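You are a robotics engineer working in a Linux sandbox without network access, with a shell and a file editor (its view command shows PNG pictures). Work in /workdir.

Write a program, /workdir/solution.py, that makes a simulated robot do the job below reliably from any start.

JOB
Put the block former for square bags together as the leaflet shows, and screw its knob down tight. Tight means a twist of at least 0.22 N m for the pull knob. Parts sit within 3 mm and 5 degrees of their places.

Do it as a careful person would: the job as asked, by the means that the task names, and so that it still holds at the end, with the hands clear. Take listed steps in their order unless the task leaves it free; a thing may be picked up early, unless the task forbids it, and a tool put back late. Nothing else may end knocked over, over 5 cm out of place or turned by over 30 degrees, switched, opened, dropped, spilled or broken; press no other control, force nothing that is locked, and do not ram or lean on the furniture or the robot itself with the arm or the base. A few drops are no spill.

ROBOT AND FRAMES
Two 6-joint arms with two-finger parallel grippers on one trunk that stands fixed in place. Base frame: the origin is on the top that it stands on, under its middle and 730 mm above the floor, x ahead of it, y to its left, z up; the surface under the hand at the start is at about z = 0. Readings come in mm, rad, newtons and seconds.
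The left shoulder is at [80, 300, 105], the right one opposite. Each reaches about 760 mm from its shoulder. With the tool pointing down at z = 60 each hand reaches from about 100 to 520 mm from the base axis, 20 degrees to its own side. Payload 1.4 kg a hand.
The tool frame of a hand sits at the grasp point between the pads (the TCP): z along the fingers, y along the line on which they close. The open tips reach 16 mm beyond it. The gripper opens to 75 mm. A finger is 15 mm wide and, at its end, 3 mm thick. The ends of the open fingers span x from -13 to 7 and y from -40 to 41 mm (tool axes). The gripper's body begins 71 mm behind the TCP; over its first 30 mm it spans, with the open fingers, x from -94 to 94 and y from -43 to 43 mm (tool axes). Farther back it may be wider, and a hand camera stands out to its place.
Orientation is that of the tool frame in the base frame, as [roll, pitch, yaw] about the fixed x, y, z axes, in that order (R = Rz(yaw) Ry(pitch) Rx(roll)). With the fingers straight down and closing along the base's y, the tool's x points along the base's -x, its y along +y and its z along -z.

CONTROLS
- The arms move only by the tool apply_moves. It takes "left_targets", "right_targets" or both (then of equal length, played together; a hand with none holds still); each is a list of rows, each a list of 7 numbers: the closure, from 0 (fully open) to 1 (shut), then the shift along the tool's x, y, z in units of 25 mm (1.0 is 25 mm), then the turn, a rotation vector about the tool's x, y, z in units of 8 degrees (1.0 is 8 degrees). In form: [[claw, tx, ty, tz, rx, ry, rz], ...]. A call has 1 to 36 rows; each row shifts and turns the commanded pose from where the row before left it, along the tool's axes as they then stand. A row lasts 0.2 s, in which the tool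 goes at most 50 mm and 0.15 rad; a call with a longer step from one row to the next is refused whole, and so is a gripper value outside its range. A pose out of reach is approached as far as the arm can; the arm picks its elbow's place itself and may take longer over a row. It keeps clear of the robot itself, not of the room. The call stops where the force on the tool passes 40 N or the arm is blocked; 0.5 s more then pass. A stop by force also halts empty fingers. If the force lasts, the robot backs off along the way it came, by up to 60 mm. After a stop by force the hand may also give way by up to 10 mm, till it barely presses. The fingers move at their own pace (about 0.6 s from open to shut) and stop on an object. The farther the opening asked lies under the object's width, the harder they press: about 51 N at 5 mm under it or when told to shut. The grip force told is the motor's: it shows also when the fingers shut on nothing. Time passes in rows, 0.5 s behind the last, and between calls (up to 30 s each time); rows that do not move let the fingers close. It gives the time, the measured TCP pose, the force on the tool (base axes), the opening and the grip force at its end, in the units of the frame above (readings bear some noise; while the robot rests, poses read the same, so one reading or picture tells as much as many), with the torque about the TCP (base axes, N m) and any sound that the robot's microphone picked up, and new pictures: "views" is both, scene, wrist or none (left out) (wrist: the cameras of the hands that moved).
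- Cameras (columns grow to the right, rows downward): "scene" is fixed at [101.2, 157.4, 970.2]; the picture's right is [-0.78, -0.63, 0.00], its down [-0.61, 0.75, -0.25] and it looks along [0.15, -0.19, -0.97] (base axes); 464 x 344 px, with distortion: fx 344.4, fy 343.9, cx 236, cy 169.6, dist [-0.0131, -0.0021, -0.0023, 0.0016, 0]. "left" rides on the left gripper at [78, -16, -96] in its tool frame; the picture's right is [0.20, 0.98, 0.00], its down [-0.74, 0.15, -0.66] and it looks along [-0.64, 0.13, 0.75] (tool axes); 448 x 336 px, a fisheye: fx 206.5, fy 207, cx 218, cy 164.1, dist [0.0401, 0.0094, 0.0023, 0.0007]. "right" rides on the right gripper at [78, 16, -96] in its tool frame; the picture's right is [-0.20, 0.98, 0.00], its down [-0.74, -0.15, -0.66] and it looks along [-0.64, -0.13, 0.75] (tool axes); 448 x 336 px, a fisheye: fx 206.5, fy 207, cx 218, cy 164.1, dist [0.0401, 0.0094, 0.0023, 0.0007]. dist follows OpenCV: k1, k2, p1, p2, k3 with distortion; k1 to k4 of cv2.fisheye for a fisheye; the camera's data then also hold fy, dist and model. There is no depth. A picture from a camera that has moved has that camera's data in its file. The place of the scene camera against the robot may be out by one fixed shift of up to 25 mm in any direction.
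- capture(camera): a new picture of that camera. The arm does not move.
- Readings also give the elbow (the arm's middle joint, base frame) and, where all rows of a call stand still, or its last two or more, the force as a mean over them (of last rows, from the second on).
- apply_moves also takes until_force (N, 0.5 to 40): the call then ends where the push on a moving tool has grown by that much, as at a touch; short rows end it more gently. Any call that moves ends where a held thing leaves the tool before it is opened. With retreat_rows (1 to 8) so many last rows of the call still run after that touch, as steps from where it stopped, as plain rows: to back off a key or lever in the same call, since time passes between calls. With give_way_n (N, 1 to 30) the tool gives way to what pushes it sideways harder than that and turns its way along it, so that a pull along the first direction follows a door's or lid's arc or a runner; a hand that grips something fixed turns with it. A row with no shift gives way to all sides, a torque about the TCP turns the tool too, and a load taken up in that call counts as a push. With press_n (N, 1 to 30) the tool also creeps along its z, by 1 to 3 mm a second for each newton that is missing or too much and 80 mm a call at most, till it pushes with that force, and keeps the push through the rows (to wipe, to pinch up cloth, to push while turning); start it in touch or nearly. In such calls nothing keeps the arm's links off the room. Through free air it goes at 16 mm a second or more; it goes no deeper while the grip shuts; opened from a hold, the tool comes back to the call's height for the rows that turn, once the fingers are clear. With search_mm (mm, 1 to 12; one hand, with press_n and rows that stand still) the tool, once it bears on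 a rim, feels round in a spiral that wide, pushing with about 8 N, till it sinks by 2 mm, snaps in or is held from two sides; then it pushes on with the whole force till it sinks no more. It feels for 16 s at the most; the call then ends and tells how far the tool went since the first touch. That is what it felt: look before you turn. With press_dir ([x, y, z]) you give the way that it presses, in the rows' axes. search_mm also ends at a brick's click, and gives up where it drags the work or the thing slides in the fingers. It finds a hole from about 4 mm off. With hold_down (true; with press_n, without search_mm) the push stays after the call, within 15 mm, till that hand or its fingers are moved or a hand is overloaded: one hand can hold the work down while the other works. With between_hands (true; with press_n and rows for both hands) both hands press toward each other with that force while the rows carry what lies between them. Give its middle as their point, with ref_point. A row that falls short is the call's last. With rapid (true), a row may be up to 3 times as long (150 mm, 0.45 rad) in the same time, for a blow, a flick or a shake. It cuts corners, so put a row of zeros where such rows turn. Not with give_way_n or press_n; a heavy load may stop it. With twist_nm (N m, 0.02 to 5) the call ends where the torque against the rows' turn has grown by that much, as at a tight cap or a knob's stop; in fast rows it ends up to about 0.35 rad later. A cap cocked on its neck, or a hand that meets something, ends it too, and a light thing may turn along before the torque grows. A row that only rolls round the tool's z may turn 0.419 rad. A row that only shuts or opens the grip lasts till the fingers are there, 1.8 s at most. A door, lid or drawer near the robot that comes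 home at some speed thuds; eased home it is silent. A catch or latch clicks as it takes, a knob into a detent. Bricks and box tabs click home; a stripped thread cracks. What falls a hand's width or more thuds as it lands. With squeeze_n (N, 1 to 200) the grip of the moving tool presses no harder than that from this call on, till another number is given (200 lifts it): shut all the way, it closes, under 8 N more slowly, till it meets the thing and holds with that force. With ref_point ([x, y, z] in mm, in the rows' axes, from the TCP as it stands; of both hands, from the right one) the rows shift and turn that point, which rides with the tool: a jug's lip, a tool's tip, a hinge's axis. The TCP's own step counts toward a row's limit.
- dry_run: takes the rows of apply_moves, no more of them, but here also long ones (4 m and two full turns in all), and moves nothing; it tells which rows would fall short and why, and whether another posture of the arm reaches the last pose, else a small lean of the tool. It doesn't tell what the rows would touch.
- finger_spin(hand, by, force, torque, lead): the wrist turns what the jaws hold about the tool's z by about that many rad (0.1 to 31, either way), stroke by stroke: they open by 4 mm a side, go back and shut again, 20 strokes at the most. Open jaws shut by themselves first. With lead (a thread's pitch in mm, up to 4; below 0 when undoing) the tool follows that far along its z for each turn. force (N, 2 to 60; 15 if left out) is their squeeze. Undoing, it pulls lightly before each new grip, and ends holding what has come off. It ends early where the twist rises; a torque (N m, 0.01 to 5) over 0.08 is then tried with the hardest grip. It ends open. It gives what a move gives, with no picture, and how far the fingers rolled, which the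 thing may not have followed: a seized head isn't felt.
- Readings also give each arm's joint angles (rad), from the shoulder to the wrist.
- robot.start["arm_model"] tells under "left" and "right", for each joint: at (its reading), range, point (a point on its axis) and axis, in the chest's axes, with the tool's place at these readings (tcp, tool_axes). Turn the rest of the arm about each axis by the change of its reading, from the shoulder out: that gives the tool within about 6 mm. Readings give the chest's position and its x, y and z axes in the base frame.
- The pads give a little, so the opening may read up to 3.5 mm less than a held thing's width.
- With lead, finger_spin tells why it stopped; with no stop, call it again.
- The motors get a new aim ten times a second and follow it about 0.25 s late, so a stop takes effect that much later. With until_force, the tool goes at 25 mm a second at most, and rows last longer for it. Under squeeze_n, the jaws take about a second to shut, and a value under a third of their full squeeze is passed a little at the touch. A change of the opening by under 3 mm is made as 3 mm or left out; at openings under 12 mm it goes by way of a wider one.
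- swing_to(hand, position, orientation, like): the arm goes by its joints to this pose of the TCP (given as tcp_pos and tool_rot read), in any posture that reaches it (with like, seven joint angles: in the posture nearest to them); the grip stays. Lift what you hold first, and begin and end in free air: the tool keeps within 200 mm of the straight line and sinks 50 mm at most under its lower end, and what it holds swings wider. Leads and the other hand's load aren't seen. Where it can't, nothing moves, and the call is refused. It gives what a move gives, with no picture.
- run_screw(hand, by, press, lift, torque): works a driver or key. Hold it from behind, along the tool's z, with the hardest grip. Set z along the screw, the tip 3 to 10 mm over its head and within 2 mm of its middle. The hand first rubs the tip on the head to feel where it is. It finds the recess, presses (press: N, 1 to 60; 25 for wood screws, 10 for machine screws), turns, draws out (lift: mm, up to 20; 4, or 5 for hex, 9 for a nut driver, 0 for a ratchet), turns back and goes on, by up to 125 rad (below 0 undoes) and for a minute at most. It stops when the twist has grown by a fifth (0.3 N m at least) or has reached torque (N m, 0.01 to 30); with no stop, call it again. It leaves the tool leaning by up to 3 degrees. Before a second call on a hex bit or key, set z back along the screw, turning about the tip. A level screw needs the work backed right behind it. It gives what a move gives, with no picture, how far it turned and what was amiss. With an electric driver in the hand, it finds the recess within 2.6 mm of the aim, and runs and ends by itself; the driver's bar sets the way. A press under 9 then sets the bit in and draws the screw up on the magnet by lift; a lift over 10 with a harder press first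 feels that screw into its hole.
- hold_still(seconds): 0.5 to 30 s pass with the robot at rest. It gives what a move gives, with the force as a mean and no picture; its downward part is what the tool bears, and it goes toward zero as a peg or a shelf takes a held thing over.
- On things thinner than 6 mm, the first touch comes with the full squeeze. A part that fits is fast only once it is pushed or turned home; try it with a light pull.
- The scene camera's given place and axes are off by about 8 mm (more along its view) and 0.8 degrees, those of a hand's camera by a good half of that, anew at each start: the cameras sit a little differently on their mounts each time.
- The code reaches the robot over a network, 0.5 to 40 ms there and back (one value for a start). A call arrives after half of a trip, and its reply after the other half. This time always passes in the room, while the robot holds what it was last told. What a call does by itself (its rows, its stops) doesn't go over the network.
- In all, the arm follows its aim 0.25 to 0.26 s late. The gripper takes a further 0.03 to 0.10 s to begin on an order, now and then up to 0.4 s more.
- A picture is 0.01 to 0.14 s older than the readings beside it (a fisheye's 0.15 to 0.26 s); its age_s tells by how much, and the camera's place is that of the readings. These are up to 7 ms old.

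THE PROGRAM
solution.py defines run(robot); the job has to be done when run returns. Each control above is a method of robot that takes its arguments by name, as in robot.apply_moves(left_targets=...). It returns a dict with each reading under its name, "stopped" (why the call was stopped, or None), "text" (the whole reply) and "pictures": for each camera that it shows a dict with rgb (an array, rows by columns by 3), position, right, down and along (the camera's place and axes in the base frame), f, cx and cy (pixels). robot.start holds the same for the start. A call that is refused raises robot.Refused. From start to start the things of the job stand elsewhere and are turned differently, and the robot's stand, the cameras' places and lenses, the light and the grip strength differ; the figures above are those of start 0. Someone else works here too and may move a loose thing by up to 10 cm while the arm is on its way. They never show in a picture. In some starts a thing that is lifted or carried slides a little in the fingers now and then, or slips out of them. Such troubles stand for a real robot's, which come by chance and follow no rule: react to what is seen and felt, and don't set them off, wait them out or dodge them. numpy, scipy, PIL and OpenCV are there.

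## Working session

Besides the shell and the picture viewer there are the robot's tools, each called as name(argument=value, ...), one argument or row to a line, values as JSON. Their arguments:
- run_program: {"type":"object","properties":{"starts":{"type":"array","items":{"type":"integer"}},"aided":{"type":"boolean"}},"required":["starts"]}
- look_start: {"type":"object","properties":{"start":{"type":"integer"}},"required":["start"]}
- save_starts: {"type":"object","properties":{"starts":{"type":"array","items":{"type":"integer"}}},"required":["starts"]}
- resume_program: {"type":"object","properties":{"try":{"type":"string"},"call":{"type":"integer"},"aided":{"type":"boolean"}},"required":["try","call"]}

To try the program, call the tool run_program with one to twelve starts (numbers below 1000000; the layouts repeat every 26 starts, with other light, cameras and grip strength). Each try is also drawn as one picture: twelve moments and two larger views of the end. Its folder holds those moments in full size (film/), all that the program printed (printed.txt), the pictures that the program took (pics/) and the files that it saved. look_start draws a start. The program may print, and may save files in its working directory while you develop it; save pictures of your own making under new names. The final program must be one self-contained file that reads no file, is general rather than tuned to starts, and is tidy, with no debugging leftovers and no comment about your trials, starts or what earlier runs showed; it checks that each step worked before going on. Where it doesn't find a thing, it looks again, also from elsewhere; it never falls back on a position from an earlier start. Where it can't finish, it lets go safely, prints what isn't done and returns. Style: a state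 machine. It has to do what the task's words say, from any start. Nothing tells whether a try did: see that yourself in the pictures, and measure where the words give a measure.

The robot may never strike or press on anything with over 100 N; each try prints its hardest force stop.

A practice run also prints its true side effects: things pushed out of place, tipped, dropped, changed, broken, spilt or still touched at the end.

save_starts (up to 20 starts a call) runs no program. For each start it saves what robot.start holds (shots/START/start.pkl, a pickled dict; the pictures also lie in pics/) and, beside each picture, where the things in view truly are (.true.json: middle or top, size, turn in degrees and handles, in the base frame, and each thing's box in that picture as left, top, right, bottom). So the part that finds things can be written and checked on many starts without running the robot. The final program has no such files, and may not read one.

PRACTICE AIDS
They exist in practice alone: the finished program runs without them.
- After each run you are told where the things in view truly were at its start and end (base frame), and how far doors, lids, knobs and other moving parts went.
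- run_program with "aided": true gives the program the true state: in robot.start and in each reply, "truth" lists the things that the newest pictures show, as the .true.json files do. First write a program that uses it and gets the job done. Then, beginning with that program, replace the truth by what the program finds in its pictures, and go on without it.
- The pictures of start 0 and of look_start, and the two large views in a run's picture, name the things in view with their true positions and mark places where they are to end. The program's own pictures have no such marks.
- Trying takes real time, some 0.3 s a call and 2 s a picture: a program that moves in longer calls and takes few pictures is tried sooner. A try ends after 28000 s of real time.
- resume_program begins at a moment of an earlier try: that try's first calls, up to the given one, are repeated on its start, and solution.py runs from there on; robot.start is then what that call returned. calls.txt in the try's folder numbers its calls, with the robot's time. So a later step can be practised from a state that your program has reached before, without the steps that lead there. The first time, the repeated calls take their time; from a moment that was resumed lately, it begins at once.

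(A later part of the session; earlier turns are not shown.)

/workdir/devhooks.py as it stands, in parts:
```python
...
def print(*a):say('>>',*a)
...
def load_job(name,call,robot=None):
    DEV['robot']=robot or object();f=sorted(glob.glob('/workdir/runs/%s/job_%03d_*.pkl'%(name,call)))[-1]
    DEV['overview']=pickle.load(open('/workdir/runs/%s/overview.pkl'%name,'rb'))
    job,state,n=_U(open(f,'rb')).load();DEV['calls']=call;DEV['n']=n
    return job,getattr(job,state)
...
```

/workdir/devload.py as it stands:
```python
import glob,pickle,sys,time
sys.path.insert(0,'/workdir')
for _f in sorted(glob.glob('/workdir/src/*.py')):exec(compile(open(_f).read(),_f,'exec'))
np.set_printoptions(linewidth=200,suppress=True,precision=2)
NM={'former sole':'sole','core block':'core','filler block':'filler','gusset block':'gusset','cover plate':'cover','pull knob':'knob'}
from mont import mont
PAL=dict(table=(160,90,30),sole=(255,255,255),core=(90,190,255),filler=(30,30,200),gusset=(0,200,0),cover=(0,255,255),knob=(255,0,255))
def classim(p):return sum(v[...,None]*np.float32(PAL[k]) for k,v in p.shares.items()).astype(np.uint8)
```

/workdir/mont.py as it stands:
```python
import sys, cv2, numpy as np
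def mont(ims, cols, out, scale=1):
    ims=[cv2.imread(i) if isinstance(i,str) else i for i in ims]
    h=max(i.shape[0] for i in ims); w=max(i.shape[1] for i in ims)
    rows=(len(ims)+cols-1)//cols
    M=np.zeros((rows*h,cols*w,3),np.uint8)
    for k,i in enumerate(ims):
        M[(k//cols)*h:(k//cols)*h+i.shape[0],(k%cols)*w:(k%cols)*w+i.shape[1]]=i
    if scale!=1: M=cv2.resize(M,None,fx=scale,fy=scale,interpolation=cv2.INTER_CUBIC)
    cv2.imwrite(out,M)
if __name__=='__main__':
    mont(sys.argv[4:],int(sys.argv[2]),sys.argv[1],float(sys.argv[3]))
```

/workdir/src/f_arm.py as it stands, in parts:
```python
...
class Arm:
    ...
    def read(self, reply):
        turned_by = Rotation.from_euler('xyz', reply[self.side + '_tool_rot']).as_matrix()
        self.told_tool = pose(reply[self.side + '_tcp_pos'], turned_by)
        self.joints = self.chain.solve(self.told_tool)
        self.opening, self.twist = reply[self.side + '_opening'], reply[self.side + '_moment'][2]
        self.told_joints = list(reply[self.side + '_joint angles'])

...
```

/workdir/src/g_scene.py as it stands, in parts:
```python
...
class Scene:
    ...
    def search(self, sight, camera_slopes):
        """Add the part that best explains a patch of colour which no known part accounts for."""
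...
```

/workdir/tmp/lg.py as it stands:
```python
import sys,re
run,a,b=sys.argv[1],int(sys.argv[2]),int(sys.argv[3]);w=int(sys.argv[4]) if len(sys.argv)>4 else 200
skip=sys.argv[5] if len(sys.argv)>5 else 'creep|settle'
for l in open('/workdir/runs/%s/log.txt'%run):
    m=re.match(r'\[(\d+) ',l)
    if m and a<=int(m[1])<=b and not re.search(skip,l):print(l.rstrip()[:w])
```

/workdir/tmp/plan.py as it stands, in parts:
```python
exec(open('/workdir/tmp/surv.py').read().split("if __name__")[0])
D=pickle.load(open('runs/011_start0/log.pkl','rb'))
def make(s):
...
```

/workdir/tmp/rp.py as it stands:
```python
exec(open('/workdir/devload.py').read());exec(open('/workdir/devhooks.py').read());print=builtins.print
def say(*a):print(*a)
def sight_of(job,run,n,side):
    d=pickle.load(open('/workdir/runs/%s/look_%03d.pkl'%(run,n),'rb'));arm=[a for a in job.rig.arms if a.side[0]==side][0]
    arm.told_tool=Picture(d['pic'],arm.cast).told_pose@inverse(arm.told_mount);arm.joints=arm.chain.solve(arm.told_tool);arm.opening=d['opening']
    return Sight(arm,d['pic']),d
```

```bash
cd /workdir && sed -i "s#^D=pickle.load(open('runs/011_start0/log.pkl','rb'))#D=dict(start=pickle.load(open('shots/0/start.pkl','rb')))#" tmp/plan.py && OMP_NUM_THREADS=1 python3 tmp/plan.py | cut -c1-230 | sort -n
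```

```text
0 site [175. -25.] 90 (1.9s) | sol:ll25 c0 | cor:ll29 c0 | fil:ll29 c0 | fil:ll24 c0 | gus:ll29 c0 | gus:rl24 c1 | cov:rl16 c0 | kno:ll14 c0 2s
1 site [200.  50.] 75 (1.9s) | sol:ll25 c0 | cor:rl29 c0 | fil:rl29 c0 | fil:ll29 c0 | gus:rl29 c0 | gus:ll24 c1 | cov:ll10 c5 | kno:rl14 c0 3s
2 site [250.  75.] 105 (1.8s) | sol:rl25x c0 | cor:ll29 c0 | fil:ll29 c0 | fil:ll29 c0 | gus:rl29 c0 | gus:ll24 c3 | cov:rl22 c0 | kno:ll14 c0 2s
3 site [250.  25.] 90 (1.8s) | sol:ll25 c0 | cor:ll29 c0 | fil:ll29 c0 | fil:rl29 c0 | gus:rl29 c0 | RELAY gus:rl29 c0 | gus:ll29 c0 | cov:rl16 c0 | kno:ll14 c0 4s
4 site [175.  75.] 90 (1.8s) | RELAY kno:ll22 c0 | sol:rl25 c0 | RELAY cor:rl35x c5 | cor:ll29 c0 | fil:rl24 c1 | fil:rl45 c2 | gus:rl29 c3 | gus:rl24 c4 | cov:rl16 c0 | kno:ll14 c0 4s
5 site [175.  25.] 90 (1.2s) | RELAY gus:ll29 c0 | sol:ll25 c0 | cor:ll29 c0 | fil:ll29 c0 | fil:ll24 c2 | gus:ll29 c0 | gus:ll29 c0 | cov:rl22 c3 | kno:ll14 c0 2s
6 site [200. -50.] 90 (1.8s) | RELAY cov:rl16 c1 | sol:ll25 c0 | cor:ll29 c3 | fil:ll29 c0 | fil:rl29 c0 | gus:rl29 c0 | gus:ll29 c1 | cov:rl16 c0 | kno:ll14 c0 3s
7 site [200.   0.] 75 (1.8s) | RELAY gus:ll29 c0 | sol:ll25 c0 | RELAY cor:ll-0 c2 | cor:rl29 c0 | fil:rl29 c0 | fil:ll29 c0 | gus:ll29 c0 | gus:rl29 c0 | cov:ll29 c1 | kno:ll14 c0 5s
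8 site [150. -50.] 90 (1.9s) | sol:ll25 c0 | cor:ll29 c0 | fil:ll29 c0 | fil:ll24 c2 | gus:ll29 c0 | RELAY gus:rl24 c1 | gus:ll29 c0 | RELAY cov:rl-15 c3 | cov:ll16 c0 | kno:ll14 c0 4s
9 site [200.   0.] 90 (2.0s) | sol:ll25 c0 | cor:ll29 c0 | fil:rl29 c0 | RELAY fil:ll29 c0 | fil:ll24 c0 | gus:rl24 c4 | gus:rl24 c4 | cov:rl16 c0 | kno:ll14 c0 4s
10 site [300.  50.] 90 (2.0s) | sol:ll25 c0 | cor:ll29 c1 | fil:ll29 c0 | fil:rl29 c0 | gus:rl29 c0 | gus:ll29 c6 | cov:rl22 c0 | kno:ll22 c2 3s
11 site [200.  50.] 105 (2.0s) | sol:ll25 c0 | cor:ll24 c5 | fil:ll29 c0 | fil:rl29 c3 | gus:ll29 c0 | gus:rl29 c3 | cov:ll16 c0 | RELAY kno:ll-20 c5 | kno:ll14 c0 4s
12 site [175. -75.] 90 (1.9s) | sol:ll25 c0 | cor:ll29 c0 | fil:ll29 c0 | RELAY fil:ll29 c0 | fil:rl29 c0 | gus:ll29 c0 | gus:ll29 c0 | cov:ll16 c2 | kno:ll14 c0 3s
13 site [200.  75.] 90 (2.0s) | RELAY cor:ll29 c0 | sol:rl25x c0 | cor:ll29 c0 | fil:ll29 c0 | fil:ll24 c0 | gus:ll24 c0 | gus:ll29 c0 | cov:rl16 c0 | kno:ll14 c0 4s
14 site [325. -25.] 75 (2.1s) | RELAY cov:rl16 c0 | sol:ll25 c0 | cor:rl29 c0 | fil:rl29 c0 | RELAY fil:ll29 c0 | fil:rl29 c0 | gus:rl24 c1 | gus:ll45 c1 | cov:rl16 c2 | kno:ll22 c0 4s
15 site [150.  75.] 105 (2.2s) | sol:ll25 c0 | cor:ll24 c1 | fil:rl29 c0 | fil:rl24 c0 | gus:rl29 c0 | gus:ll24 c3 | cov:rl16 c0 | kno:ll14 c0 3s
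16 site [200. -25.] 105 (2.4s) | sol:ll25 c0 | cor:ll29 c0 | fil:ll29 c0 | fil:ll29 c0 | gus:ll29 c0 | gus:ll24 c3 | cov:rl16 c4 | kno:rl14 c0 3s
17 site [275.  50.] 120 (2.0s) | sol:ll25 c0 | cor:ll29 c0 | fil:ll29 c0 | RELAY fil:ll45 c5 | fil:ll24 c1 | gus:ll29 c0 | RELAY gus:rl35 c1 | gus:ll29 c0 | cov:ll16 c0 | kno:ll14 c0 4s
18 site [225. -75.] 120 (2.2s) | sol:ll25 c0 | cor:ll29 c0 | fil:ll29 c0 | fil:ll29 c0 | gus:ll29 c0 | gus:ll29 c0 | cov:ll16 c0 | RELAY kno:ll-0 c5 | kno:rl14 c0 4s
19 site [225. -75.] 120 (1.6s) | sol:ll25 c0 | cor:ll29 c0 | fil:ll29 c0 | fil:ll29 c2 | gus:ll29 c0 | RELAY gus:ll55x c7 | gus:ll29 c0 | cov:ll29 c3 | kno:ll22 c0 3s
20 site [200.  25.] 105 (2.2s) | sol:rl25 c0 | cor:rl29 c0 | fil:ll29 c0 | fil:ll24 c4 | gus:ll29 c0 | gus:ll24 c0 | cov:ll29n c8 | kno:ll14 c0 3s
21 site [175.  75.] 90 (2.0s) | RELAY fil:ll24 c0 | sol:ll25 c0 | cor:ll29 c0 | fil:rl29 c0 | fil:ll29 c0 | gus:rl29 c1 | gus:ll24 c1 | cov:ll16 c0 | kno:ll14 c0 4s
22 site [150.  25.] 90 (2.1s) | sol:rl25 c0 | cor:ll29 c0 | fil:ll29 c0 | fil:ll29 c0 | gus:rl29 c0 | RELAY gus:rl29 c0 | gus:ll29 c0 | cov:rl16 c0 | kno:ll14 c0 4s
23 site [275. -25.] 90 (2.1s) | sol:rl25x c0 | cor:ll29 c0 | fil:ll24 c3 | fil:ll24 c4 | gus:ll29 c0 | gus:rl29 c0 | cov:rl16 c1 | kno:rl14 c0 3s
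24 site [325. -25.] 90 (2.1s) | sol:ll25 c0 | cor:rl35 c1 | fil:rl29 c0 | RELAY fil:ll24 c0 | fil:ll29 c0 | gus:rl29 c0 | RELAY gus:rl24 c0 | gus:rl29 c0 | cov:rl22 c2 | kno:rl14 c0 5s
25 site [325. -25.] 135 (2.2s) | RELAY cov:rl16 c0 | sol:ll25 c0 | RELAY cor:ll55x c7 | cor:ll29 c0 | fil:ll29 c0 | fil:ll29 c0 | gus:ll29 c3 | RELAY gus:ll45 c1 | gus:ll24 c1 | cov:ll16 c1 | kno:ll22 c0 5s
```

run_program(
  starts=[42,43,44,45,46,47,48,49,50,51,52,53],
  aided=true,
)

```text
start 42: the program ran to its end; ended at 1377 s after 707 calls; force stops 0; side effects: none; picture: runs/025_start42/film.png
truly, at the start (base frame, mm): former sole middle [545.0, 316.0, 63.0], turned 36.0 degrees; core block middle [485.0, 432.0, 50.0], turned 74.0 degrees; filler block middle [281.0, 232.0, 50.0], turned 32.0 degrees; gusset block middle [398.0, 287.0, 50.0], turned 102.0 degrees; filler block middle [364.0, -24.0, 50.0], turned 107.0 degrees; gusset block middle [275.0, 112.0, 50.0], turned 80.0 degrees; cover plate middle [111.0, -159.0, 6.0], turned -64.0 degrees; pull knob middle [470.0, -27.0, 18.0], turned -45.0 degrees; leaflet middle [597.0, -132.0, 133.0], turned -133.0 degrees
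truly, at the end (base frame, mm): former sole middle [219.0, -55.0, 63.0], turned -86.0 degrees; core block middle [219.0, -54.0, 56.0], turned -86.0 degrees; filler block middle [222.0, -89.0, 56.0], turned -86.0 degrees; gusset block middle [224.0, -110.0, 56.0], turned -86.0 degrees; filler block middle [217.0, -18.0, 56.0], turned 93.0 degrees; gusset block middle [216.0, 4.0, 56.0], turned 93.0 degrees; cover plate middle [219.0, -54.0, 112.0], turned 94.0 degrees; pull knob middle [219.0, -55.0, 135.0], turned -128.0 degrees

start 43: the program ran to its end; ended at 991 s after 542 calls; force stops 0; side effects: none; picture: runs/025_start43/film.png
truly, at the start (base frame, mm): former sole middle [466.0, 254.0, 63.0], turned 25.0 degrees; core block middle [307.0, 192.0, 50.0], turned 180.0 degrees; filler block middle [581.0, 317.0, 50.0], turned 112.0 degrees; gusset block middle [485.0, 85.0, 50.0], turned 41.0 degrees; filler block middle [385.0, 122.0, 50.0], turned 135.0 degrees; gusset block middle [128.0, -38.0, 50.0], turned -108.0 degrees; cover plate middle [142.0, 56.0, 6.0], turned -46.0 degrees; pull knob middle [399.0, 356.0, 18.0], turned 113.0 degrees; leaflet middle [598.0, -34.0, 133.0], turned -139.0 degrees
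truly, at the end (base frame, mm): former sole middle [289.0, 38.0, 63.0], turned -142.0 degrees; core block middle [289.0, 38.0, 56.0], turned 38.0 degrees; filler block middle [261.0, 16.0, 56.0], turned -142.0 degrees; gusset block middle [333.0, 72.0, 56.0], turned 38.0 degrees; filler block middle [316.0, 59.0, 56.0], turned 38.0 degrees; gusset block middle [244.0, 2.0, 56.0], turned -141.0 degrees; cover plate middle [289.0, 38.0, 112.0], turned -142.0 degrees; pull knob middle [289.0, 38.0, 135.0], turned -123.0 degrees

start 44: the program ran to its end; ended at 1469 s after 764 calls; force stops 0; side effects: none; picture: runs/025_start44/film.png
truly, at the start (base frame, mm): former sole middle [185.0, 40.0, 63.0], turned -103.0 degrees; core block middle [283.0, 173.0, 50.0], turned 82.0 degrees; filler block middle [436.0, 235.0, 50.0], turned -133.0 degrees; gusset block middle [299.0, 351.0, 50.0], turned 158.0 degrees; filler block middle [303.0, 82.0, 50.0], turned -48.0 degrees; gusset block middle [437.0, 89.0, 50.0], turned -19.0 degrees; cover plate middle [406.0, -38.0, 6.0], turned 102.0 degrees; pull knob middle [170.0, 268.0, 18.0], turned 98.0 degrees; leaflet middle [636.0, 202.0, 133.0], turned -97.0 degrees
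truly, at the end (base frame, mm): former sole middle [231.0, -85.0, 63.0], turned -61.0 degrees; core block middle [231.0, -86.0, 56.0], turned 119.0 degrees; filler block middle [249.0, -117.0, 56.0], turned -61.0 degrees; gusset block middle [203.0, -37.0, 56.0], turned 119.0 degrees; filler block middle [213.0, -55.0, 56.0], turned 119.0 degrees; gusset block middle [260.0, -136.0, 56.0], turned -61.0 degrees; cover plate middle [232.0, -85.0, 112.0], turned 120.0 degrees; pull knob middle [367.0, -5.0, 18.0], turned 102.0 degrees

start 45: the program ran to its end; ended at 1152 s after 628 calls; force stops 0; side effects: none; picture: runs/025_start45/film.png
truly, at the start (base frame, mm): former sole middle [319.0, 239.0, 63.0], turned -12.0 degrees; core block middle [461.0, 322.0, 50.0], turned 179.0 degrees; filler block middle [478.0, 178.0, 50.0], turned 82.0 degrees; gusset block middle [697.0, 346.0, 50.0], turned -127.0 degrees; filler block middle [280.0, 119.0, 50.0], turned -51.0 degrees; gusset block middle [368.0, 139.0, 50.0], turned 131.0 degrees; cover plate middle [95.0, 115.0, 6.0], turned 26.0 degrees; pull knob middle [369.0, 525.0, 18.0], turned 68.0 degrees; leaflet middle [622.0, 56.0, 133.0], turned -144.0 degrees
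truly, at the end (base frame, mm): former sole middle [211.0, -52.0, 63.0], turned -92.0 degrees; core block middle [212.0, -53.0, 56.0], turned 89.0 degrees; filler block middle [213.0, -18.0, 56.0], turned 89.0 degrees; gusset block middle [211.0, -109.0, 56.0], turned -92.0 degrees; filler block middle [211.0, -88.0, 56.0], turned -92.0 degrees; gusset block middle [213.0, 3.0, 56.0], turned 89.0 degrees; cover plate middle [212.0, -52.0, 112.0], turned 89.0 degrees; pull knob middle [211.0, -52.0, 135.0], turned -99.0 degrees

start 46: the program ran to its end; ended at 1041 s after 560 calls; force stops 0; side effects: none; picture: runs/025_start46/film.png
truly, at the start (base frame, mm): former sole middle [119.0, 73.0, 63.0], turned 102.0 degrees; core block middle [359.0, -10.0, 50.0], turned -132.0 degrees; filler block middle [300.0, 505.0, 50.0], turned 113.0 degrees; gusset block middle [265.0, 322.0, 50.0], turned 134.0 degrees; filler block middle [249.0, -162.0, 50.0], turned -79.0 degrees; gusset block middle [299.0, 124.0, 50.0], turned -101.0 degrees; cover plate middle [62.0, -109.0, 6.0], turned 1.0 degrees; pull knob middle [400.0, 84.0, 18.0], turned -43.0 degrees; leaflet middle [595.0, 115.0, 133.0], turned -94.0 degrees; banded white bag stack middle [610.0, 660.0, 19.0], turned 2.0 degrees
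truly, at the end (base frame, mm): former sole middle [209.0, 4.0, 63.0], turned 24.0 degrees; core block middle [210.0, 4.0, 56.0], turned -156.0 degrees; filler block middle [243.0, 18.0, 56.0], turned 23.0 degrees; gusset block middle [262.0, 27.0, 56.0], turned 23.0 degrees; filler block middle [178.0, -10.0, 56.0], turned -156.0 degrees; gusset block middle [158.0, -19.0, 56.0], turned -156.0 degrees; cover plate middle [210.0, 4.0, 112.0], turned 23.0 degrees; pull knob middle [209.0, 4.0, 135.0], turned -95.0 degrees

start 47: the program ran to its end; ended at 999 s after 543 calls; force stops 0; side effects: none; picture: runs/025_start47/film.png
truly, at the start (base frame, mm): former sole middle [385.0, 196.0, 63.0], turned -1.0 degrees; core block middle [356.0, -32.0, 50.0], turned 96.0 degrees; filler block middle [155.0, 72.0, 50.0], turned -84.0 degrees; gusset block middle [128.0, -79.0, 50.0], turned -168.0 degrees; filler block middle [469.0, -258.0, 50.0], turned -20.0 degrees; gusset block middle [264.0, -350.0, 50.0], turned 31.0 degrees; cover plate middle [292.0, -147.0, 6.0], turned -32.0 degrees; pull knob middle [301.0, 59.0, 18.0], turned 155.0 degrees; leaflet middle [622.0, -58.0, 133.0], turned -89.0 degrees; banded white bag stack middle [660.0, 510.0, 19.0], turned 2.0 degrees
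truly, at the end (base frame, mm): former sole middle [183.0, 63.0, 63.0], turned -98.0 degrees; core block middle [182.0, 64.0, 56.0], turned 82.0 degrees; filler block middle [177.0, 28.0, 56.0], turned -98.0 degrees; gusset block middle [174.0, 6.0, 56.0], turned -98.0 degrees; filler block middle [187.0, 99.0, 56.0], turned 83.0 degrees; gusset block middle [189.0, 121.0, 56.0], turned 83.0 degrees; cover plate middle [183.0, 63.0, 112.0], turned -98.0 degrees; pull knob middle [183.0, 63.0, 135.0], turned 164.0 degrees

start 48: the program ran to its end; ended at 1219 s after 679 calls; force stops 0; side effects: none; picture: runs/025_start48/film.png
truly, at the start (base frame, mm): former sole middle [135.0, 43.0, 63.0], turned 140.0 degrees; core block middle [376.0, 303.0, 50.0], turned -68.0 degrees; filler block middle [298.0, -42.0, 50.0], turned 118.0 degrees; gusset block middle [396.0, 0.0, 50.0], turned 107.0 degrees; filler block middle [332.0, 172.0, 50.0], turned 31.0 degrees; gusset block middle [457.0, -82.0, 50.0], turned 92.0 degrees; cover plate middle [281.0, -164.0, 6.0], turned -2.0 degrees; pull knob middle [262.0, 84.0, 18.0], turned -111.0 degrees; leaflet middle [639.0, -18.0, 133.0], turned -93.0 degrees; banded white bag stack middle [660.0, 610.0, 19.0], turned 2.0 degrees
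truly, at the end (base frame, mm): former sole middle [163.0, 19.0, 63.0], turned 86.0 degrees; core block middle [163.0, 18.0, 56.0], turned -94.0 degrees; filler block middle [165.0, 53.0, 56.0], turned 86.0 degrees; gusset block middle [166.0, 74.0, 56.0], turned 86.0 degrees; filler block middle [160.0, -18.0, 56.0], turned -95.0 degrees; gusset block middle [158.0, -40.0, 56.0], turned -96.0 degrees; cover plate middle [163.0, 18.0, 112.0], turned 86.0 degrees; pull knob middle [163.0, 19.0, 135.0], turned 161.0 degrees

start 49: the program ran to its end; ended at 1150 s after 639 calls; force stops 0; side effects: none; picture: runs/025_start49/film.png
truly, at the start (base frame, mm): former sole middle [457.0, -149.0, 63.0], turned 110.0 degrees; core block middle [449.0, 142.0, 50.0], turned -168.0 degrees; filler block middle [172.0, 187.0, 50.0], turned -126.0 degrees; gusset block middle [368.0, 210.0, 50.0], turned 119.0 degrees; filler block middle [212.0, -174.0, 50.0], turned -119.0 degrees; gusset block middle [357.0, -226.0, 50.0], turned -102.0 degrees; cover plate middle [283.0, -343.0, 6.0], turned -147.0 degrees; pull knob middle [207.0, 126.0, 18.0], turned -90.0 degrees; leaflet middle [660.0, 56.0, 133.0], turned -93.0 degrees; banded white bag stack middle [660.0, 510.0, 19.0], turned 2.0 degrees
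truly, at the end (base frame, mm): former sole middle [273.0, -2.0, 63.0], turned 8.0 degrees; core block middle [273.0, -2.0, 56.0], turned 8.0 degrees; filler block middle [308.0, 3.0, 56.0], turned 8.0 degrees; gusset block middle [329.0, 6.0, 56.0], turned 8.0 degrees; filler block middle [238.0, -6.0, 56.0], turned -172.0 degrees; gusset block middle [217.0, -10.0, 56.0], turned -172.0 degrees; cover plate middle [273.0, -2.0, 112.0], turned -172.0 degrees; pull knob middle [273.0, -2.0, 135.0], turned 168.0 degrees

start 50: the program ran to its end; ended at 1074 s after 585 calls; force stops 0; side effects: none; picture: runs/025_start50/film.png
truly, at the start (base frame, mm): former sole middle [323.0, -29.0, 63.0], turned -76.0 degrees; core block middle [469.0, -213.0, 50.0], turned -29.0 degrees; filler block middle [220.0, 39.0, 50.0], turned -96.0 degrees; gusset block middle [245.0, -137.0, 50.0], turned 11.0 degrees; filler block middle [368.0, -347.0, 50.0], turned -127.0 degrees; gusset block middle [524.0, -354.0, 50.0], turned -59.0 degrees; cover plate middle [523.0, -481.0, 6.0], turned 60.0 degrees; pull knob middle [377.0, -243.0, 18.0], turned 103.0 degrees; banded white bag stack middle [247.0, 474.0, 19.0], turned 47.0 degrees; leaflet middle [699.0, -9.0, 133.0], turned -40.0 degrees
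truly, at the end (base frame, mm): former sole middle [334.0, -25.0, 63.0], turned -145.0 degrees; core block middle [334.0, -25.0, 56.0], turned 34.0 degrees; filler block middle [364.0, -5.0, 56.0], turned 35.0 degrees; gusset block middle [288.0, -58.0, 56.0], turned -146.0 degrees; filler block middle [305.0, -45.0, 56.0], turned -146.0 degrees; gusset block middle [382.0, 8.0, 56.0], turned 35.0 degrees; cover plate middle [334.0, -25.0, 112.0], turned 34.0 degrees; pull knob middle [334.0, -25.0, 135.0], turned -14.0 degrees; banded white bag stack middle [247.0, 474.0, 19.0], turned 47.0 degrees

start 51: the program ran to its end; ended at 1093 s after 602 calls; force stops 0; side effects: none; picture: runs/025_start51/film.png
truly, at the start (base frame, mm): former sole middle [383.0, -16.0, 63.0], turned -166.0 degrees; core block middle [655.0, 75.0, 50.0], turned -142.0 degrees; filler block middle [385.0, 170.0, 50.0], turned 33.0 degrees; gusset block middle [484.0, -149.0, 50.0], turned -69.0 degrees; filler block middle [260.0, -122.0, 50.0], turned 89.0 degrees; gusset block middle [117.0, -81.0, 50.0], turned -176.0 degrees; cover plate middle [245.0, 86.0, 6.0], turned 3.0 degrees; pull knob middle [455.0, 140.0, 18.0], turned 154.0 degrees; leaflet middle [480.0, -334.0, 133.0], turned -177.0 degrees
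truly, at the end (base frame, mm): former sole middle [252.0, 33.0, 63.0], turned 30.0 degrees; core block middle [251.0, 32.0, 56.0], turned 29.0 degrees; filler block middle [220.0, 15.0, 56.0], turned -150.0 degrees; gusset block middle [202.0, 4.0, 56.0], turned -150.0 degrees; filler block middle [282.0, 49.0, 56.0], turned 29.0 degrees; gusset block middle [301.0, 58.0, 56.0], turned 29.0 degrees; cover plate middle [251.0, 33.0, 112.0], turned 29.0 degrees; pull knob middle [252.0, 33.0, 135.0], turned -47.0 degrees; leaflet middle [480.0, -334.0, 133.0], turned -177.0 degrees

start 52: the program ran to its end; ended at 986 s after 539 calls; force stops 0; side effects: none; picture: runs/025_start52/film.png
truly, at the start (base frame, mm): former sole middle [186.0, -58.0, 63.0], turned -83.0 degrees; core block middle [280.0, -177.0, 50.0], turned 150.0 degrees; filler block middle [274.0, 230.0, 50.0], turned 112.0 degrees; gusset block middle [350.0, 202.0, 50.0], turned -175.0 degrees; filler block middle [291.0, -5.0, 50.0], turned 29.0 degrees; gusset block middle [366.0, -283.0, 50.0], turned -76.0 degrees; cover plate middle [475.0, -171.0, 6.0], turned -176.0 degrees; pull knob middle [493.0, 184.0, 18.0], turned 100.0 degrees; banded white bag stack middle [660.0, 510.0, 19.0], turned 2.0 degrees; leaflet middle [661.0, -37.0, 133.0], turned -89.0 degrees
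truly, at the end (base frame, mm): former sole middle [169.0, -5.0, 63.0], turned -96.0 degrees; core block middle [170.0, -5.0, 56.0], turned 84.0 degrees; filler block middle [174.0, 30.0, 56.0], turned 84.0 degrees; gusset block middle [176.0, 51.0, 56.0], turned 84.0 degrees; filler block middle [167.0, -41.0, 56.0], turned -95.0 degrees; gusset block middle [165.0, -62.0, 56.0], turned -95.0 degrees; cover plate middle [170.0, -5.0, 112.0], turned -96.0 degrees; pull knob middle [169.0, -5.0, 135.0], turned -102.0 degrees

start 53: the program ran to its end; ended at 1230 s after 634 calls; force stops 0; side effects: none; picture: runs/025_start53/film.png
truly, at the start (base frame, mm): former sole middle [173.0, 105.0, 63.0], turned 174.0 degrees; core block middle [401.0, 120.0, 50.0], turned 24.0 degrees; filler block middle [403.0, 223.0, 50.0], turned 172.0 degrees; gusset block middle [279.0, -47.0, 50.0], turned 28.0 degrees; filler block middle [319.0, -398.0, 50.0], turned 147.0 degrees; gusset block middle [477.0, -175.0, 50.0], turned -38.0 degrees; cover plate middle [140.0, -147.0, 6.0], turned 70.0 degrees; pull knob middle [174.0, 189.0, 18.0], turned 37.0 degrees; banded white bag stack middle [660.0, 510.0, 19.0], turned 2.0 degrees; leaflet middle [649.0, -30.0, 133.0], turned -91.0 degrees
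truly, at the end (base frame, mm): former sole middle [195.0, 48.0, 63.0], turned 71.0 degrees; core block middle [194.0, 48.0, 56.0], turned 71.0 degrees; filler block middle [205.0, 81.0, 56.0], turned 71.0 degrees; gusset block middle [175.0, -5.0, 56.0], turned -109.0 degrees; filler block middle [182.0, 15.0, 56.0], turned -109.0 degrees; gusset block middle [213.0, 102.0, 56.0], turned 71.0 degrees; cover plate middle [194.0, 48.0, 112.0], turned 71.0 degrees; pull knob middle [195.0, 48.0, 135.0], turned -2.0 degrees
```

```bash
cd /workdir && cat > tmp/sm.py <<'E'
import sys,re,glob
for run in sorted(sum([glob.glob('/workdir/runs/%s*'%a) for a in sys.argv[1:]],[])):
    out=[];n=0;miss=0;tight=0
    for l in open(run+'/log.txt'):
        l=l.rstrip();m=re.match(r'\[(\d+) t\d+\] +(.*)',l)
        if not m:out.append(l[:150]);continue
        c,t=m[1],m[2]
        if t.startswith('>> the') and 'takes' in t:
            w=t.split();out.append('%s:%s%s%s'%(c,w[2][0],w[6][:3].upper(),'' if 'seat' in t else '~'))
        elif t.startswith('>>'):out.append('\n   %s %s'%(c,t[3:130].replace('the commanded pose is now the measured one','')))
        elif t.startswith('REPLY') and 'torque grew' not in t and 'held thing left' not in t:out.append('\n   %s %s'%(c,t[:140]))
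        elif t.startswith(('REACH','CRASH')):out.append('\n   %s %s'%(c,t[:300]))
        elif t=='STATE try_again':out.append('miss')
        elif t=='STATE tighten':out.append('T')
        elif t=='STATE wind':n+=1
        elif t.startswith(('STATE seek','STATE reach_knob','STATE put_away','STATE abandon')):out.append(t[6:])
        elif t.startswith('real'):out.append('(%s, %d strokes)'%(t,n))
    print('==',run.split('/')[-1],' '.join(out))
E
python3 tmp/sm.py 025
```

```text
== 025_start42 39:lSOL 63:lCOR miss 123:lFIL 163:lFIL miss miss miss 269:rGUS 316:lGUS 363:rCOV 
   371 REACH ["right hand out of reach, approached as far as the arm can: row 3 (row 3: the arm would meet the robot's body; short by 4.0 mm and 0.0 rad)"] 
   371 grasp: the right arm stopped: out of reach 378:rCOV 
   383 REACH ["right hand out of reach, approached as far as the arm can: row 4 (row 4: the arm would meet the robot's body; short by 3.0 mm and 0.017 rad)"] 
   383 grasp: the right arm stopped: out of reach 390:rCOV 
   399 REACH ["right hand out of reach, approached as far as the arm can: row 2 (row 2: the arm would meet the robot's body; short by 4.0 mm and 0.0 rad)"] 
   399 grasp: the right arm stopped: out of reach 406:rCOV 
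   417 REACH ["right hand out of reach, approached as far as the arm can: row 2 (row 2: the arm would meet the robot's body; short by 4.0 mm and 0.0 rad)"] 
   417 grasp: the right arm stopped: out of reach 424:rCOV 
   429 REACH ["right hand out of reach, approached as far as the arm can: row 3 (row 3: the arm would meet the robot's body; short by 8.0 mm and 0.017 rad)"] 
   429 grasp: the right arm stopped: out of reach 435:rCOV~ 
   446 REACH ["right hand out of reach, approached as far as the arm can: row 2 (row 2: the arm would meet the robot's body; short by 4.0 mm and 0.0 rad)"] 
   446 grasp: the right arm stopped: out of reach 453:rCOV~ 
   462 REACH ["right hand out of reach, approached as far as the arm can: row 3 (row 3: the arm would meet the robot's body; short by 3.0 mm and 0.017 rad)"] 
   462 grasp: the right arm stopped: out of reach 469:rCOV~ 
   477 REACH ["right hand out of reach, approached as far as the arm can: row 3 (row 3: the arm would meet the robot's body; short by 3.0 mm and 0.017 rad)"] 
   477 grasp: the right arm stopped: out of reach 484:rCOV~ 509:lCOV 545:lKNO T 
   707 The former is put together, and its knob is tight with 0.49 N m. (real 1320 s cpu 115, 13 strokes)
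== 025_start43 39:lSOL 63:lCOR 111:lFIL 151:lFIL~ 175:lFIL 215:lGUS 265:rGUS~ 290:lGUS 337:lCOV 370:lKNO 
   507 wind: the former is not seen under the hand reach_knob T 
   542 The former is put together, and its knob is tight with 0.43 N m. (real 1097 s cpu 85, 15 strokes)
== 025_start44 39:lSOL 63:lCOR miss 134:lFIL 
   149 bring: the left arm stopped: stopped in row 5 (left hand): the held thing left the tool; the commanded pose is now the measured 
   151 the filler has slipped out of the hand 160:lFIL 
   175 bring: the left arm stopped: stopped in row 6 (left hand): the held thing left the tool; the commanded pose is now the measured 
   177 the filler has slipped out of the hand 185:lFIL~ 210:lFIL~ 234:lFIL 288:rFIL~ 313:lFIL 356:lGUS 
   377 align: a pose is out of reach for the left arm put_away 389:lGUS 433:lGUS 
   476 release: the gusset is not seen where it was put seek 491:rGUS~ 517:lGUS miss miss miss miss miss 654:lCOV 694:lKNO~ 
   716 release: the knob is not seen where it was put 
   721 plan: the knob cannot be taken seek 
   724 plan: the knob cannot be taken seek 
   726 plan: the knob cannot be taken seek 
   728 plan: the knob cannot be taken seek 
   731 plan: the knob cannot be taken seek 
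   733 plan: the knob cannot be taken seek 
   735 plan: the knob cannot be taken seek 
   737 plan: the knob cannot be taken seek 
   739 plan: the knob cannot be taken seek 
   741 plan: the knob cannot be taken seek 
   744 plan: the knob cannot be taken seek 
   746 plan: the knob cannot be taken seek 
   748 plan: the knob cannot be taken seek 
   751 plan: the knob cannot be taken seek 
   753 plan: the knob cannot be taken seek 
   755 plan: the knob cannot be taken seek 
   757 plan: the knob cannot be taken seek 
   759 plan: the knob cannot be taken seek 
   761 plan: the knob cannot be taken seek 
   764 Not done: the knob is not in place; the knob is not screwed down tight (real 1435 s cpu 247, 0 strokes)
== 025_start45 39:lSOL 63:lCOR 
   122 the core does not sit right 122:lCOR 145:lFIL 191:lFIL 245:lGUS miss 306:lGUS~ 309:lGUS~ 
   315 grasp: the gusset is no longer seen 320:lGUS~ 344:lGUS 347:rGUS 397:lCOV 455:lKNO T 
   628 The former is put together, and its knob is tight with 0.54 N m. (real 1224 s cpu 96, 13 strokes)
== 025_start46 41:rSOL 65:rCOR 122:rFIL 165:lFIL 207:lGUS 254:lGUS 301:rCOV~ 326:rCOV 359:rKNO miss T 
   560 The former is put together, and its knob is tight with 0.44 N m. (real 1153 s cpu 91, 14 strokes)
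== 025_start47 39:lFIL~ 63:lSOL 87:lCOR 134:rFIL 183:lFIL 224:lGUS 268:rGUS 328:lCOV 365:lKNO miss T 
   543 The former is put together, and its knob is tight with 0.46 N m. (real 1132 s cpu 89, 13 strokes)
== 025_start48 39:lSOL 63:lCOR 
   110 the core does not sit right 110:lCOR 134:lFIL 174:rFIL 214:lGUS 257:rGUS~ 282:lGUS 331:rCOV miss miss miss miss miss miss 
   412 try_again: the cover does not go in put_away 424:lCOV 461:rKNO miss miss T 
   679 The former is put together, and its knob is tight with 0.45 N m. (real 1298 s cpu 118, 15 strokes)
== 025_start49 39:rSOL 63:lCOR 118:lFIL miss miss miss miss 221:lFIL 264:rGUS miss miss miss 370:lGUS miss 440:rCOV miss 485:rKNO T 
   639 The former is put together, and its knob is tight with 0.50 N m. (real 1282 s cpu 111, 13 strokes)
== 025_start50 39:lSOL 63:rCOR 107:rFIL 153:lFIL~ 178:lFIL 225:rGUS 266:rGUS~ 290:rGUS 337:rCOV 372:rKNO T 
   520 tighten: the former is not seen under the hand reach_knob 
   530 reach_knob: the former is not seen where it should be reach_knob T 
   551 tighten: the former is not seen under the hand reach_knob T 
   585 The former is put together, and its knob is tight with 0.44 N m. (real 1147 s cpu 84, 16 strokes)
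== 025_start51 31:lCOV~ 56:lSOL 80:lCOR~ 104:lCOR 146:lFIL 192:lFIL 241:rGUS~ 266:lGUS 311:rGUS~ 336:lGUS 390:lCOV 429:lKNO T 
   568 tighten: the former is not seen under the hand reach_knob T 
   602 The former is put together, and its knob is tight with 0.43 N m. (real 1150 s cpu 89, 14 strokes)
== 025_start52 39:lSOL 63:lCOR 106:lFIL 147:lFIL miss 207:lGUS 249:rGUS miss 314:rCOV 355:lKNO 
   362 grasp: the knob is no longer seen 367:lKNO T 
   539 The former is put together, and its knob is tight with 0.44 N m. (real 1118 s cpu 89, 14 strokes)
== 025_start53 seek 46:lSOL 
   62 set_down: the left arm stopped: stopped in row 6 (left hand): the held thing left the tool; the commanded pose is now the measu 
   64 the sole has slipped out of the hand 69:rSOL 94:rCOR miss miss 176:rFIL 216:lFIL 263:rGUS 308:lGUS 355:lCOV 
   371 bring: the left arm stopped: stopped in row 6 (left hand): the held thing left the tool; the commanded pose is now the measured 
   373 the cover has slipped out of the hand 378:rCOV 
   385 grasp: the cover is no longer seen 390:lCOV 425:rKNO miss 
   473 align: a pose is out of reach for the right arm put_away 485:lKNO T 
   634 The former is put together, and its knob is tight with 0.45 N m. (real 1315 s cpu 157, 13 strokes)
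```

```bash
cd /workdir && cat > tmp/al.py <<'E'
import sys,re,glob,numpy as np,collections
np.set_printoptions(precision=1,suppress=True)
rows=[]
for run in sorted(sum([glob.glob('/workdir/runs/%s*'%a) for a in sys.argv[1:]],[])):
    last=None;st=None
    for l in open(run+'/log.txt'):
        m=re.search(r'look (\d+) (\w) (\w+)\*.* est \[(.*?)\] yaw (\S+) \| true \[(.*?)\] yaw (\S+) tilt (\S+)',l)
        if m:last=(int(m[1]),m[2],m[3],np.array(m[4].split(),float),float(m[5]),np.array(m[6].split(),float),float(m[7]),m[8])
        m=re.search(r'STATE (\w+)',l)
        if m:
            if st in('insert','start_thread') and last and m[1] in('try_again','release','wind'):rows.append((run[-2:],m[1]=='try_again')+last);last=None
            st=m[1]
for r in rows:
    if r[1] or '-a' in sys.argv:print(r[0],'MISS' if r[1] else 'ok  ',r[2],r[3],r[4],'est',r[5],r[6],'true',r[7],r[8],'tilt',r[9])
for k in('cor','fil','gus','cov','kno'):
    for s in 'lr':
        R=[r for r in rows if r[4]==k and r[3]==s]
        if R:
            d=np.array([(r[7]-r[5])*[np.sign(r[5][0]) if k in('fil','gus') else 1,np.sign(r[5][0]) if k in('fil','gus') else 1,1] for r in R]);print(k,s,len(R),'miss',sum(r[1] for r in R),'mean',d.mean(0),'sd',d.std(0))
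E
python3 tmp/al.py 024 025
```

```text
35 MISS 38 r fil est [ 36.8   0.7 103.8] 0.0 true [ 36.9   2.  102. ] -1.0 tilt 0
41 MISS 74 l kno est [-0.5 -0.5 35.3] 29.4 true [-1.2 -0.7 35. ] 77.0 tilt 2
42 MISS 24 l cor est [ -0.2   0.7 117.1] 0.0 true [  1.2   0.7 114. ] 0.0 tilt 0
42 MISS 45 l fil est [ 37.2  -0.2 103.7] 0.1 true [ 37.5  -0.4 102.9] 0.0 tilt 0
42 MISS 49 l fil est [ 36.8   0.6 104.8] 0.1 true [ 36.8   0.8 104. ] 0.0 tilt 0
42 MISS 53 l fil est [ 36.5   1.8 105.3] 0.2 true [ 36.    2.2 105. ] 0.0 tilt 0
44 MISS 24 l cor est [  0.1  -0.5 117.2] -0.2 true [  2.5  -1.5 114. ] 0.0 tilt 0
44 MISS 111 l gus est [ 23.    0.2 105.4] 0.0 true [ 23.7   0.9 103.9] 0.0 tilt 0
44 MISS 115 l gus est [ 22.6   0.6 104. ] 0.1 true [ 22.9   1.4 102.9] 0.0 tilt 0
44 MISS 119 l gus est [ 22.2   1.3 105. ] 0.1 true [ 22.9   1.3 104.9] 0.0 tilt 0
44 MISS 123 l gus est [ 22.9  -1.1 104.8] 0.1 true [ 22.8  -0.9 103.9] 0.0 tilt 0
44 MISS 126 l gus est [ 23.4   0.1 105.7] -0.1 true [ 23.7   0.4 104.9] 0.0 tilt 1
45 MISS 52 l gus est [ 22.5   0.4 103.2] -0.6 true [ 21.8   1.4 102.1] 0.0 tilt 0
46 MISS 81 r kno est [-0.3 -0.  35.8] 0.9 true [-0.9  0.2 35. ] -56.0 tilt 3
47 MISS 77 l kno est [ 0.6  0.2 34.8] 59.3 true [ 0.  -0.9 35. ] -38.0 tilt 2
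48 MISS 102 r kno est [ 0.2 -0.2 35.4] -29.6 true [ 1.  -1.1 36. ] -41.0 tilt 3
48 MISS 106 r kno est [ 0.4 -0.1 35. ] -29.9 true [ 1.1 -1.1 35. ] -42.0 tilt 3
49 MISS 32 l fil est [ 36.9   0.7 104.5] 0.4 true [ 37.2   1.3 103.9] 1.0 tilt 0
49 MISS 35 l fil est [ 36.7  -0.2 104. ] 0.1 true [ 37.2   0.3 102.9] 0.0 tilt 0
49 MISS 39 l fil est [ 36.8   1.1 103.4] -0.0 true [ 36.2   1.4 102.9] 0.0 tilt 0
49 MISS 42 l fil est [ 36.6  -1.6 104.7] 0.1 true [ 36.1  -1.6 104. ] 0.0 tilt 0
49 MISS 62 r gus est [ 21.6  -0.2 105.7] -0.8 true [ 21.1   0.4 104. ] -1.0 tilt 1
49 MISS 67 r gus est [ 22.5  -0.3 104.6] -1.0 true [ 21.8  -0.6 102. ] -3.0 tilt 0
49 MISS 70 r gus est [ 22.6   1.9 105.3] 0.2 true [ 21.9   2.3 103. ] 0.0 tilt 1
49 MISS 82 l gus est [ 22.8  -0.2 105.7] -0.2 true [ 23.   -0.9 104. ] 0.0 tilt 0
52 MISS 37 l fil est [ 36.7   0.1 104. ] 0.0 true [ 36.1  -0.  103. ] 0.0 tilt 0
52 MISS 56 r gus est [ 22.7  -0.  104.3] 0.1 true [ 21.9   0.3 102. ] 0.0 tilt 0
53 MISS 30 r cor est [  0.    0.4 116.2] 0.6 true [ -2.1   0.5 113. ] 1.0 tilt 1
53 MISS 34 r cor est [  0.1   0.  117.8] 0.1 true [ -1.8  -0.5 113. ] 0.0 tilt 0
53 MISS 90 r kno est [ 0.7  0.6 33.8] -29.8 true [ 2.1 -0.6 35. ] -63.0 tilt 2
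cor l 17 miss 2 mean [ 0.9 -0.1 -3. ] sd [1.2 0.6 0.6]
cor r 5 miss 2 mean [-1.2 -0.1 -3.6] sd [1.1 0.3 1.1]
fil l 31 miss 8 mean [-0.3 -0.1 -0.8] sd [0.4 0.5 0.4]
fil r 10 miss 1 mean [-0.4  0.2 -1.4] sd [0.4 0.6 0.5]
gus l 28 miss 7 mean [-0.2  0.2 -0.9] sd [0.6 0.5 0.4]
gus r 16 miss 4 mean [-0.3 -0.  -1.3] sd [0.4 0.4 0.7]
cov l 8 miss 0 mean [0.1 0.7 0.1] sd [0.6 0.6 0.3]
cov r 8 miss 0 mean [ 0.   0.2 -0.3] sd [0.7 0.6 0.5]
kno l 11 miss 2 mean [-0.5 -0.3 -0.1] sd [0.4 0.5 0.5]
kno r 10 miss 4 mean [ 0.3 -0.6  0.2] sd [0.7 0.6 0.5]
```

```bash
cd /workdir && python3 tmp/lg.py 025_start44 690 725 260 'settle|MISFIT'; ls runs/025_start44/pics | tail -3; python3 tmp/lg.py 025_start44 690 725 260 | grep -o 'look [0-9]*' | tr '\n' ' '
```

```text
[690 t1275]   creep False 2 1.1,0.9,1.8 -0.3,0.2,6.2
[690 t1275]   inserted cover left 0.3 misses 0
[690 t1275] STATE release
[694 t1280] look 139 l cov= s0.97 c0.98 u0, gus= FAIL s0.52 c0.90 u0
[694 t1280] STATE plan
[694 t1280] >> the left hand takes the knob to a free spot
[694 t1280] STATE approach
[697 t1290] look 140 l kno s0.95 c0.34 u3
[697 t1290] STATE grasp
[699 t1293]   creep True 2 -0.8,1.1,1 0.9,0.5,3
[700 t1293] look 141 l kno s0.91 c0.50 u1
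[704 t1298]   creep True 4 -0.7,-0.2,-1.5 -1.3,-0.5,-1.3 -0.1,0.7,-0.6 -0.9,-0.7,-0.4
[707 t1302]   creep True 2 1.6,0.4,-0.7 0.1,0.4,0.7
[708 t1303] look 142 l kno* s0.59 c0.80 u1
[708 t1303] STATE set_down
[710 t1310] look 143 l kno* s0.60 c0.76 u4, cor= s0.65 c0.44 u0, sol= FAIL s0.00 c-0.33 u0, fil= FAIL s0.74 c0.25 u0, gus= s0.85 c0.42 u2
[711 t1318]   creep False 3 -1.1,-1.1,12.5
[712 t1320]   creep True 1 -0.2,-2.2,30.1
[712 t1320] STATE release
[716 t1324]   FORGET knob [307. -21.  18.] None
[716 t1324] look 144 l cov= s0.90 c0.94 u5, kno FAIL s0.13 c-0.69 u37, cor= s0.74 c0.64 u5, fil= s0.79 c0.76 u1, fil= s0.73 c0.82 u5, gus= s0.90 c0.94 u1, sol= FAIL s0.37 c-0.25 u1, gus= s0.86 c0.91 u6, NEW kno[362, 2, 17] up[-0.0, -0.0, -1.0] s0.93 c0.82 r153
[716 t1324] >> release: the knob is not seen where it was put
[716 t1324] STATE recover
[719 t1330] STATE review
[721 t1336] look 145 l cov= s0.98 c0.99 u0, gus= s0.76 c0.96 u1
[721 t1336]   FORGET knob [307. -21.  18.] None
[721 t1336] STATE plan
[721 t1336] >> plan: the knob cannot be taken
[721 t1336] STATE recover
[721 t1336] STATE seek
[724 t1348] look 146 r cov= s0.99 c0.97 u2
[724 t1348] STATE plan
[724 t1348] >> plan: the knob cannot be taken
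[724 t1348] STATE recover
[724 t1348] STATE seek
824_left.png
826_left.json
826_left.png
look 139 look 140 look 141 look 142 look 143 look 144 look 145 look 146 
```

```bash
cd /workdir && R=runs/025_start44; python3 mont.py tmp/m.jpg 3 0.5 $R/dbg_140.jpg $R/dbg_141.jpg $R/dbg_142.jpg $R/dbg_143.jpg $R/dbg_144.jpg $R/dbg_146.jpg; cat > tmp/q.py <<'E'
exec(open('/workdir/tmp/rp.py').read())
for n in (60,100,140,142,143,144):
    d=pickle.load(open('runs/025_start44/look_%03d.pkl'%n,'rb'))
    print(n,[{k:v for k,v in t.items() if k in('centre','yaw','tilt','size')} for t in d['truth'] if 'knob' in t['name']],[( (d['camera']@f)[:3,3],(d['camera']@f)[2,:3]) for k,f,*_ in d['parts'] if k=='knob'])
job,st=load_job('025_start44',708)
print(job.move.spot,job.move.grasp, job.planner.site[:3,3])
E
OMP_NUM_THREADS=1 python3 tmp/q.py; grep -n 'kno' runs/025_start44/log.txt | grep -E 'NEW|RE |FORGET' | sed 's/look \([0-9]*\).*\(NEW kno\|RE kno\)/\1 \2/' | cut -c1-120 | head
```

```text
60 [{'centre': [170.0, 268.0, 18.0], 'size': [38.0, 38.0, 35.0], 'yaw': 98.0, 'tilt': 0}] [(array([157.28, 273.76,  -0.02]), array([ 0., -0.,  1.]))]
100 [{'centre': [170.0, 268.0, 18.0], 'size': [38.0, 38.0, 35.0], 'yaw': 98.0, 'tilt': 0}] [(array([157.86, 273.53,  -0.03]), array([ 0., -0.,  1.]))]
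140 [{'centre': [170.0, 268.0, 18.0], 'size': [38.0, 38.0, 35.0], 'yaw': 98.0, 'tilt': 0}] [(array([157.94, 273.41,  -0.01]), array([-0., -0.,  1.]))]
142 [{'centre': [169.0, 268.0, 46.0], 'size': [38.0, 38.0, 35.0], 'yaw': 98.0, 'tilt': 0}] [(array([157.53, 271.42,  31.24]), array([-0.08, -0.06,  0.99]))]
143 [{'centre': [323.0, -30.0, 48.0], 'size': [38.0, 38.0, 35.0], 'yaw': 77.0, 'tilt': 6}] [(array([330.2 , -18.01,  38.1 ]), array([0.66, 0.09, 0.74]))]
144 [{'centre': [367.0, -5.0, 18.0], 'size': [38.0, 38.0, 35.0], 'yaw': 102.0, 'tilt': 180}] [(array([361.94,   1.97,  35.  ]), array([-0., -0., -1.]))]
[[  1.   0.   0. 310.]
 [  0.   1.  -0. -20.]
 [  0.   0.   1.   0.]
 [  0.   0.   0.   1.]] Grasp(tool=array([[-0.91, -0.26, -0.33,  0.  ],
       [-0.24,  0.97, -0.09,  0.  ],
       [ 0.34,  0.  , -0.94, 25.  ],
       [ 0.  ,  0.  ,  0.  ,  1.  ]]), width=37.0, opening=63.0, cost=3.1666666666666665, for_seat=False) [226.13 -82.95   0.13]
476:[716 t1324]   FORGET knob [307. -21.  18.] None
477:[716 t1324] 144 NEW kno[362, 2, 17] up[-0.0, -0.0, -1.0] s0.93 c0.82 r153 
483:[721 t1336]   FORGET knob [307. -21.  18.] None
```

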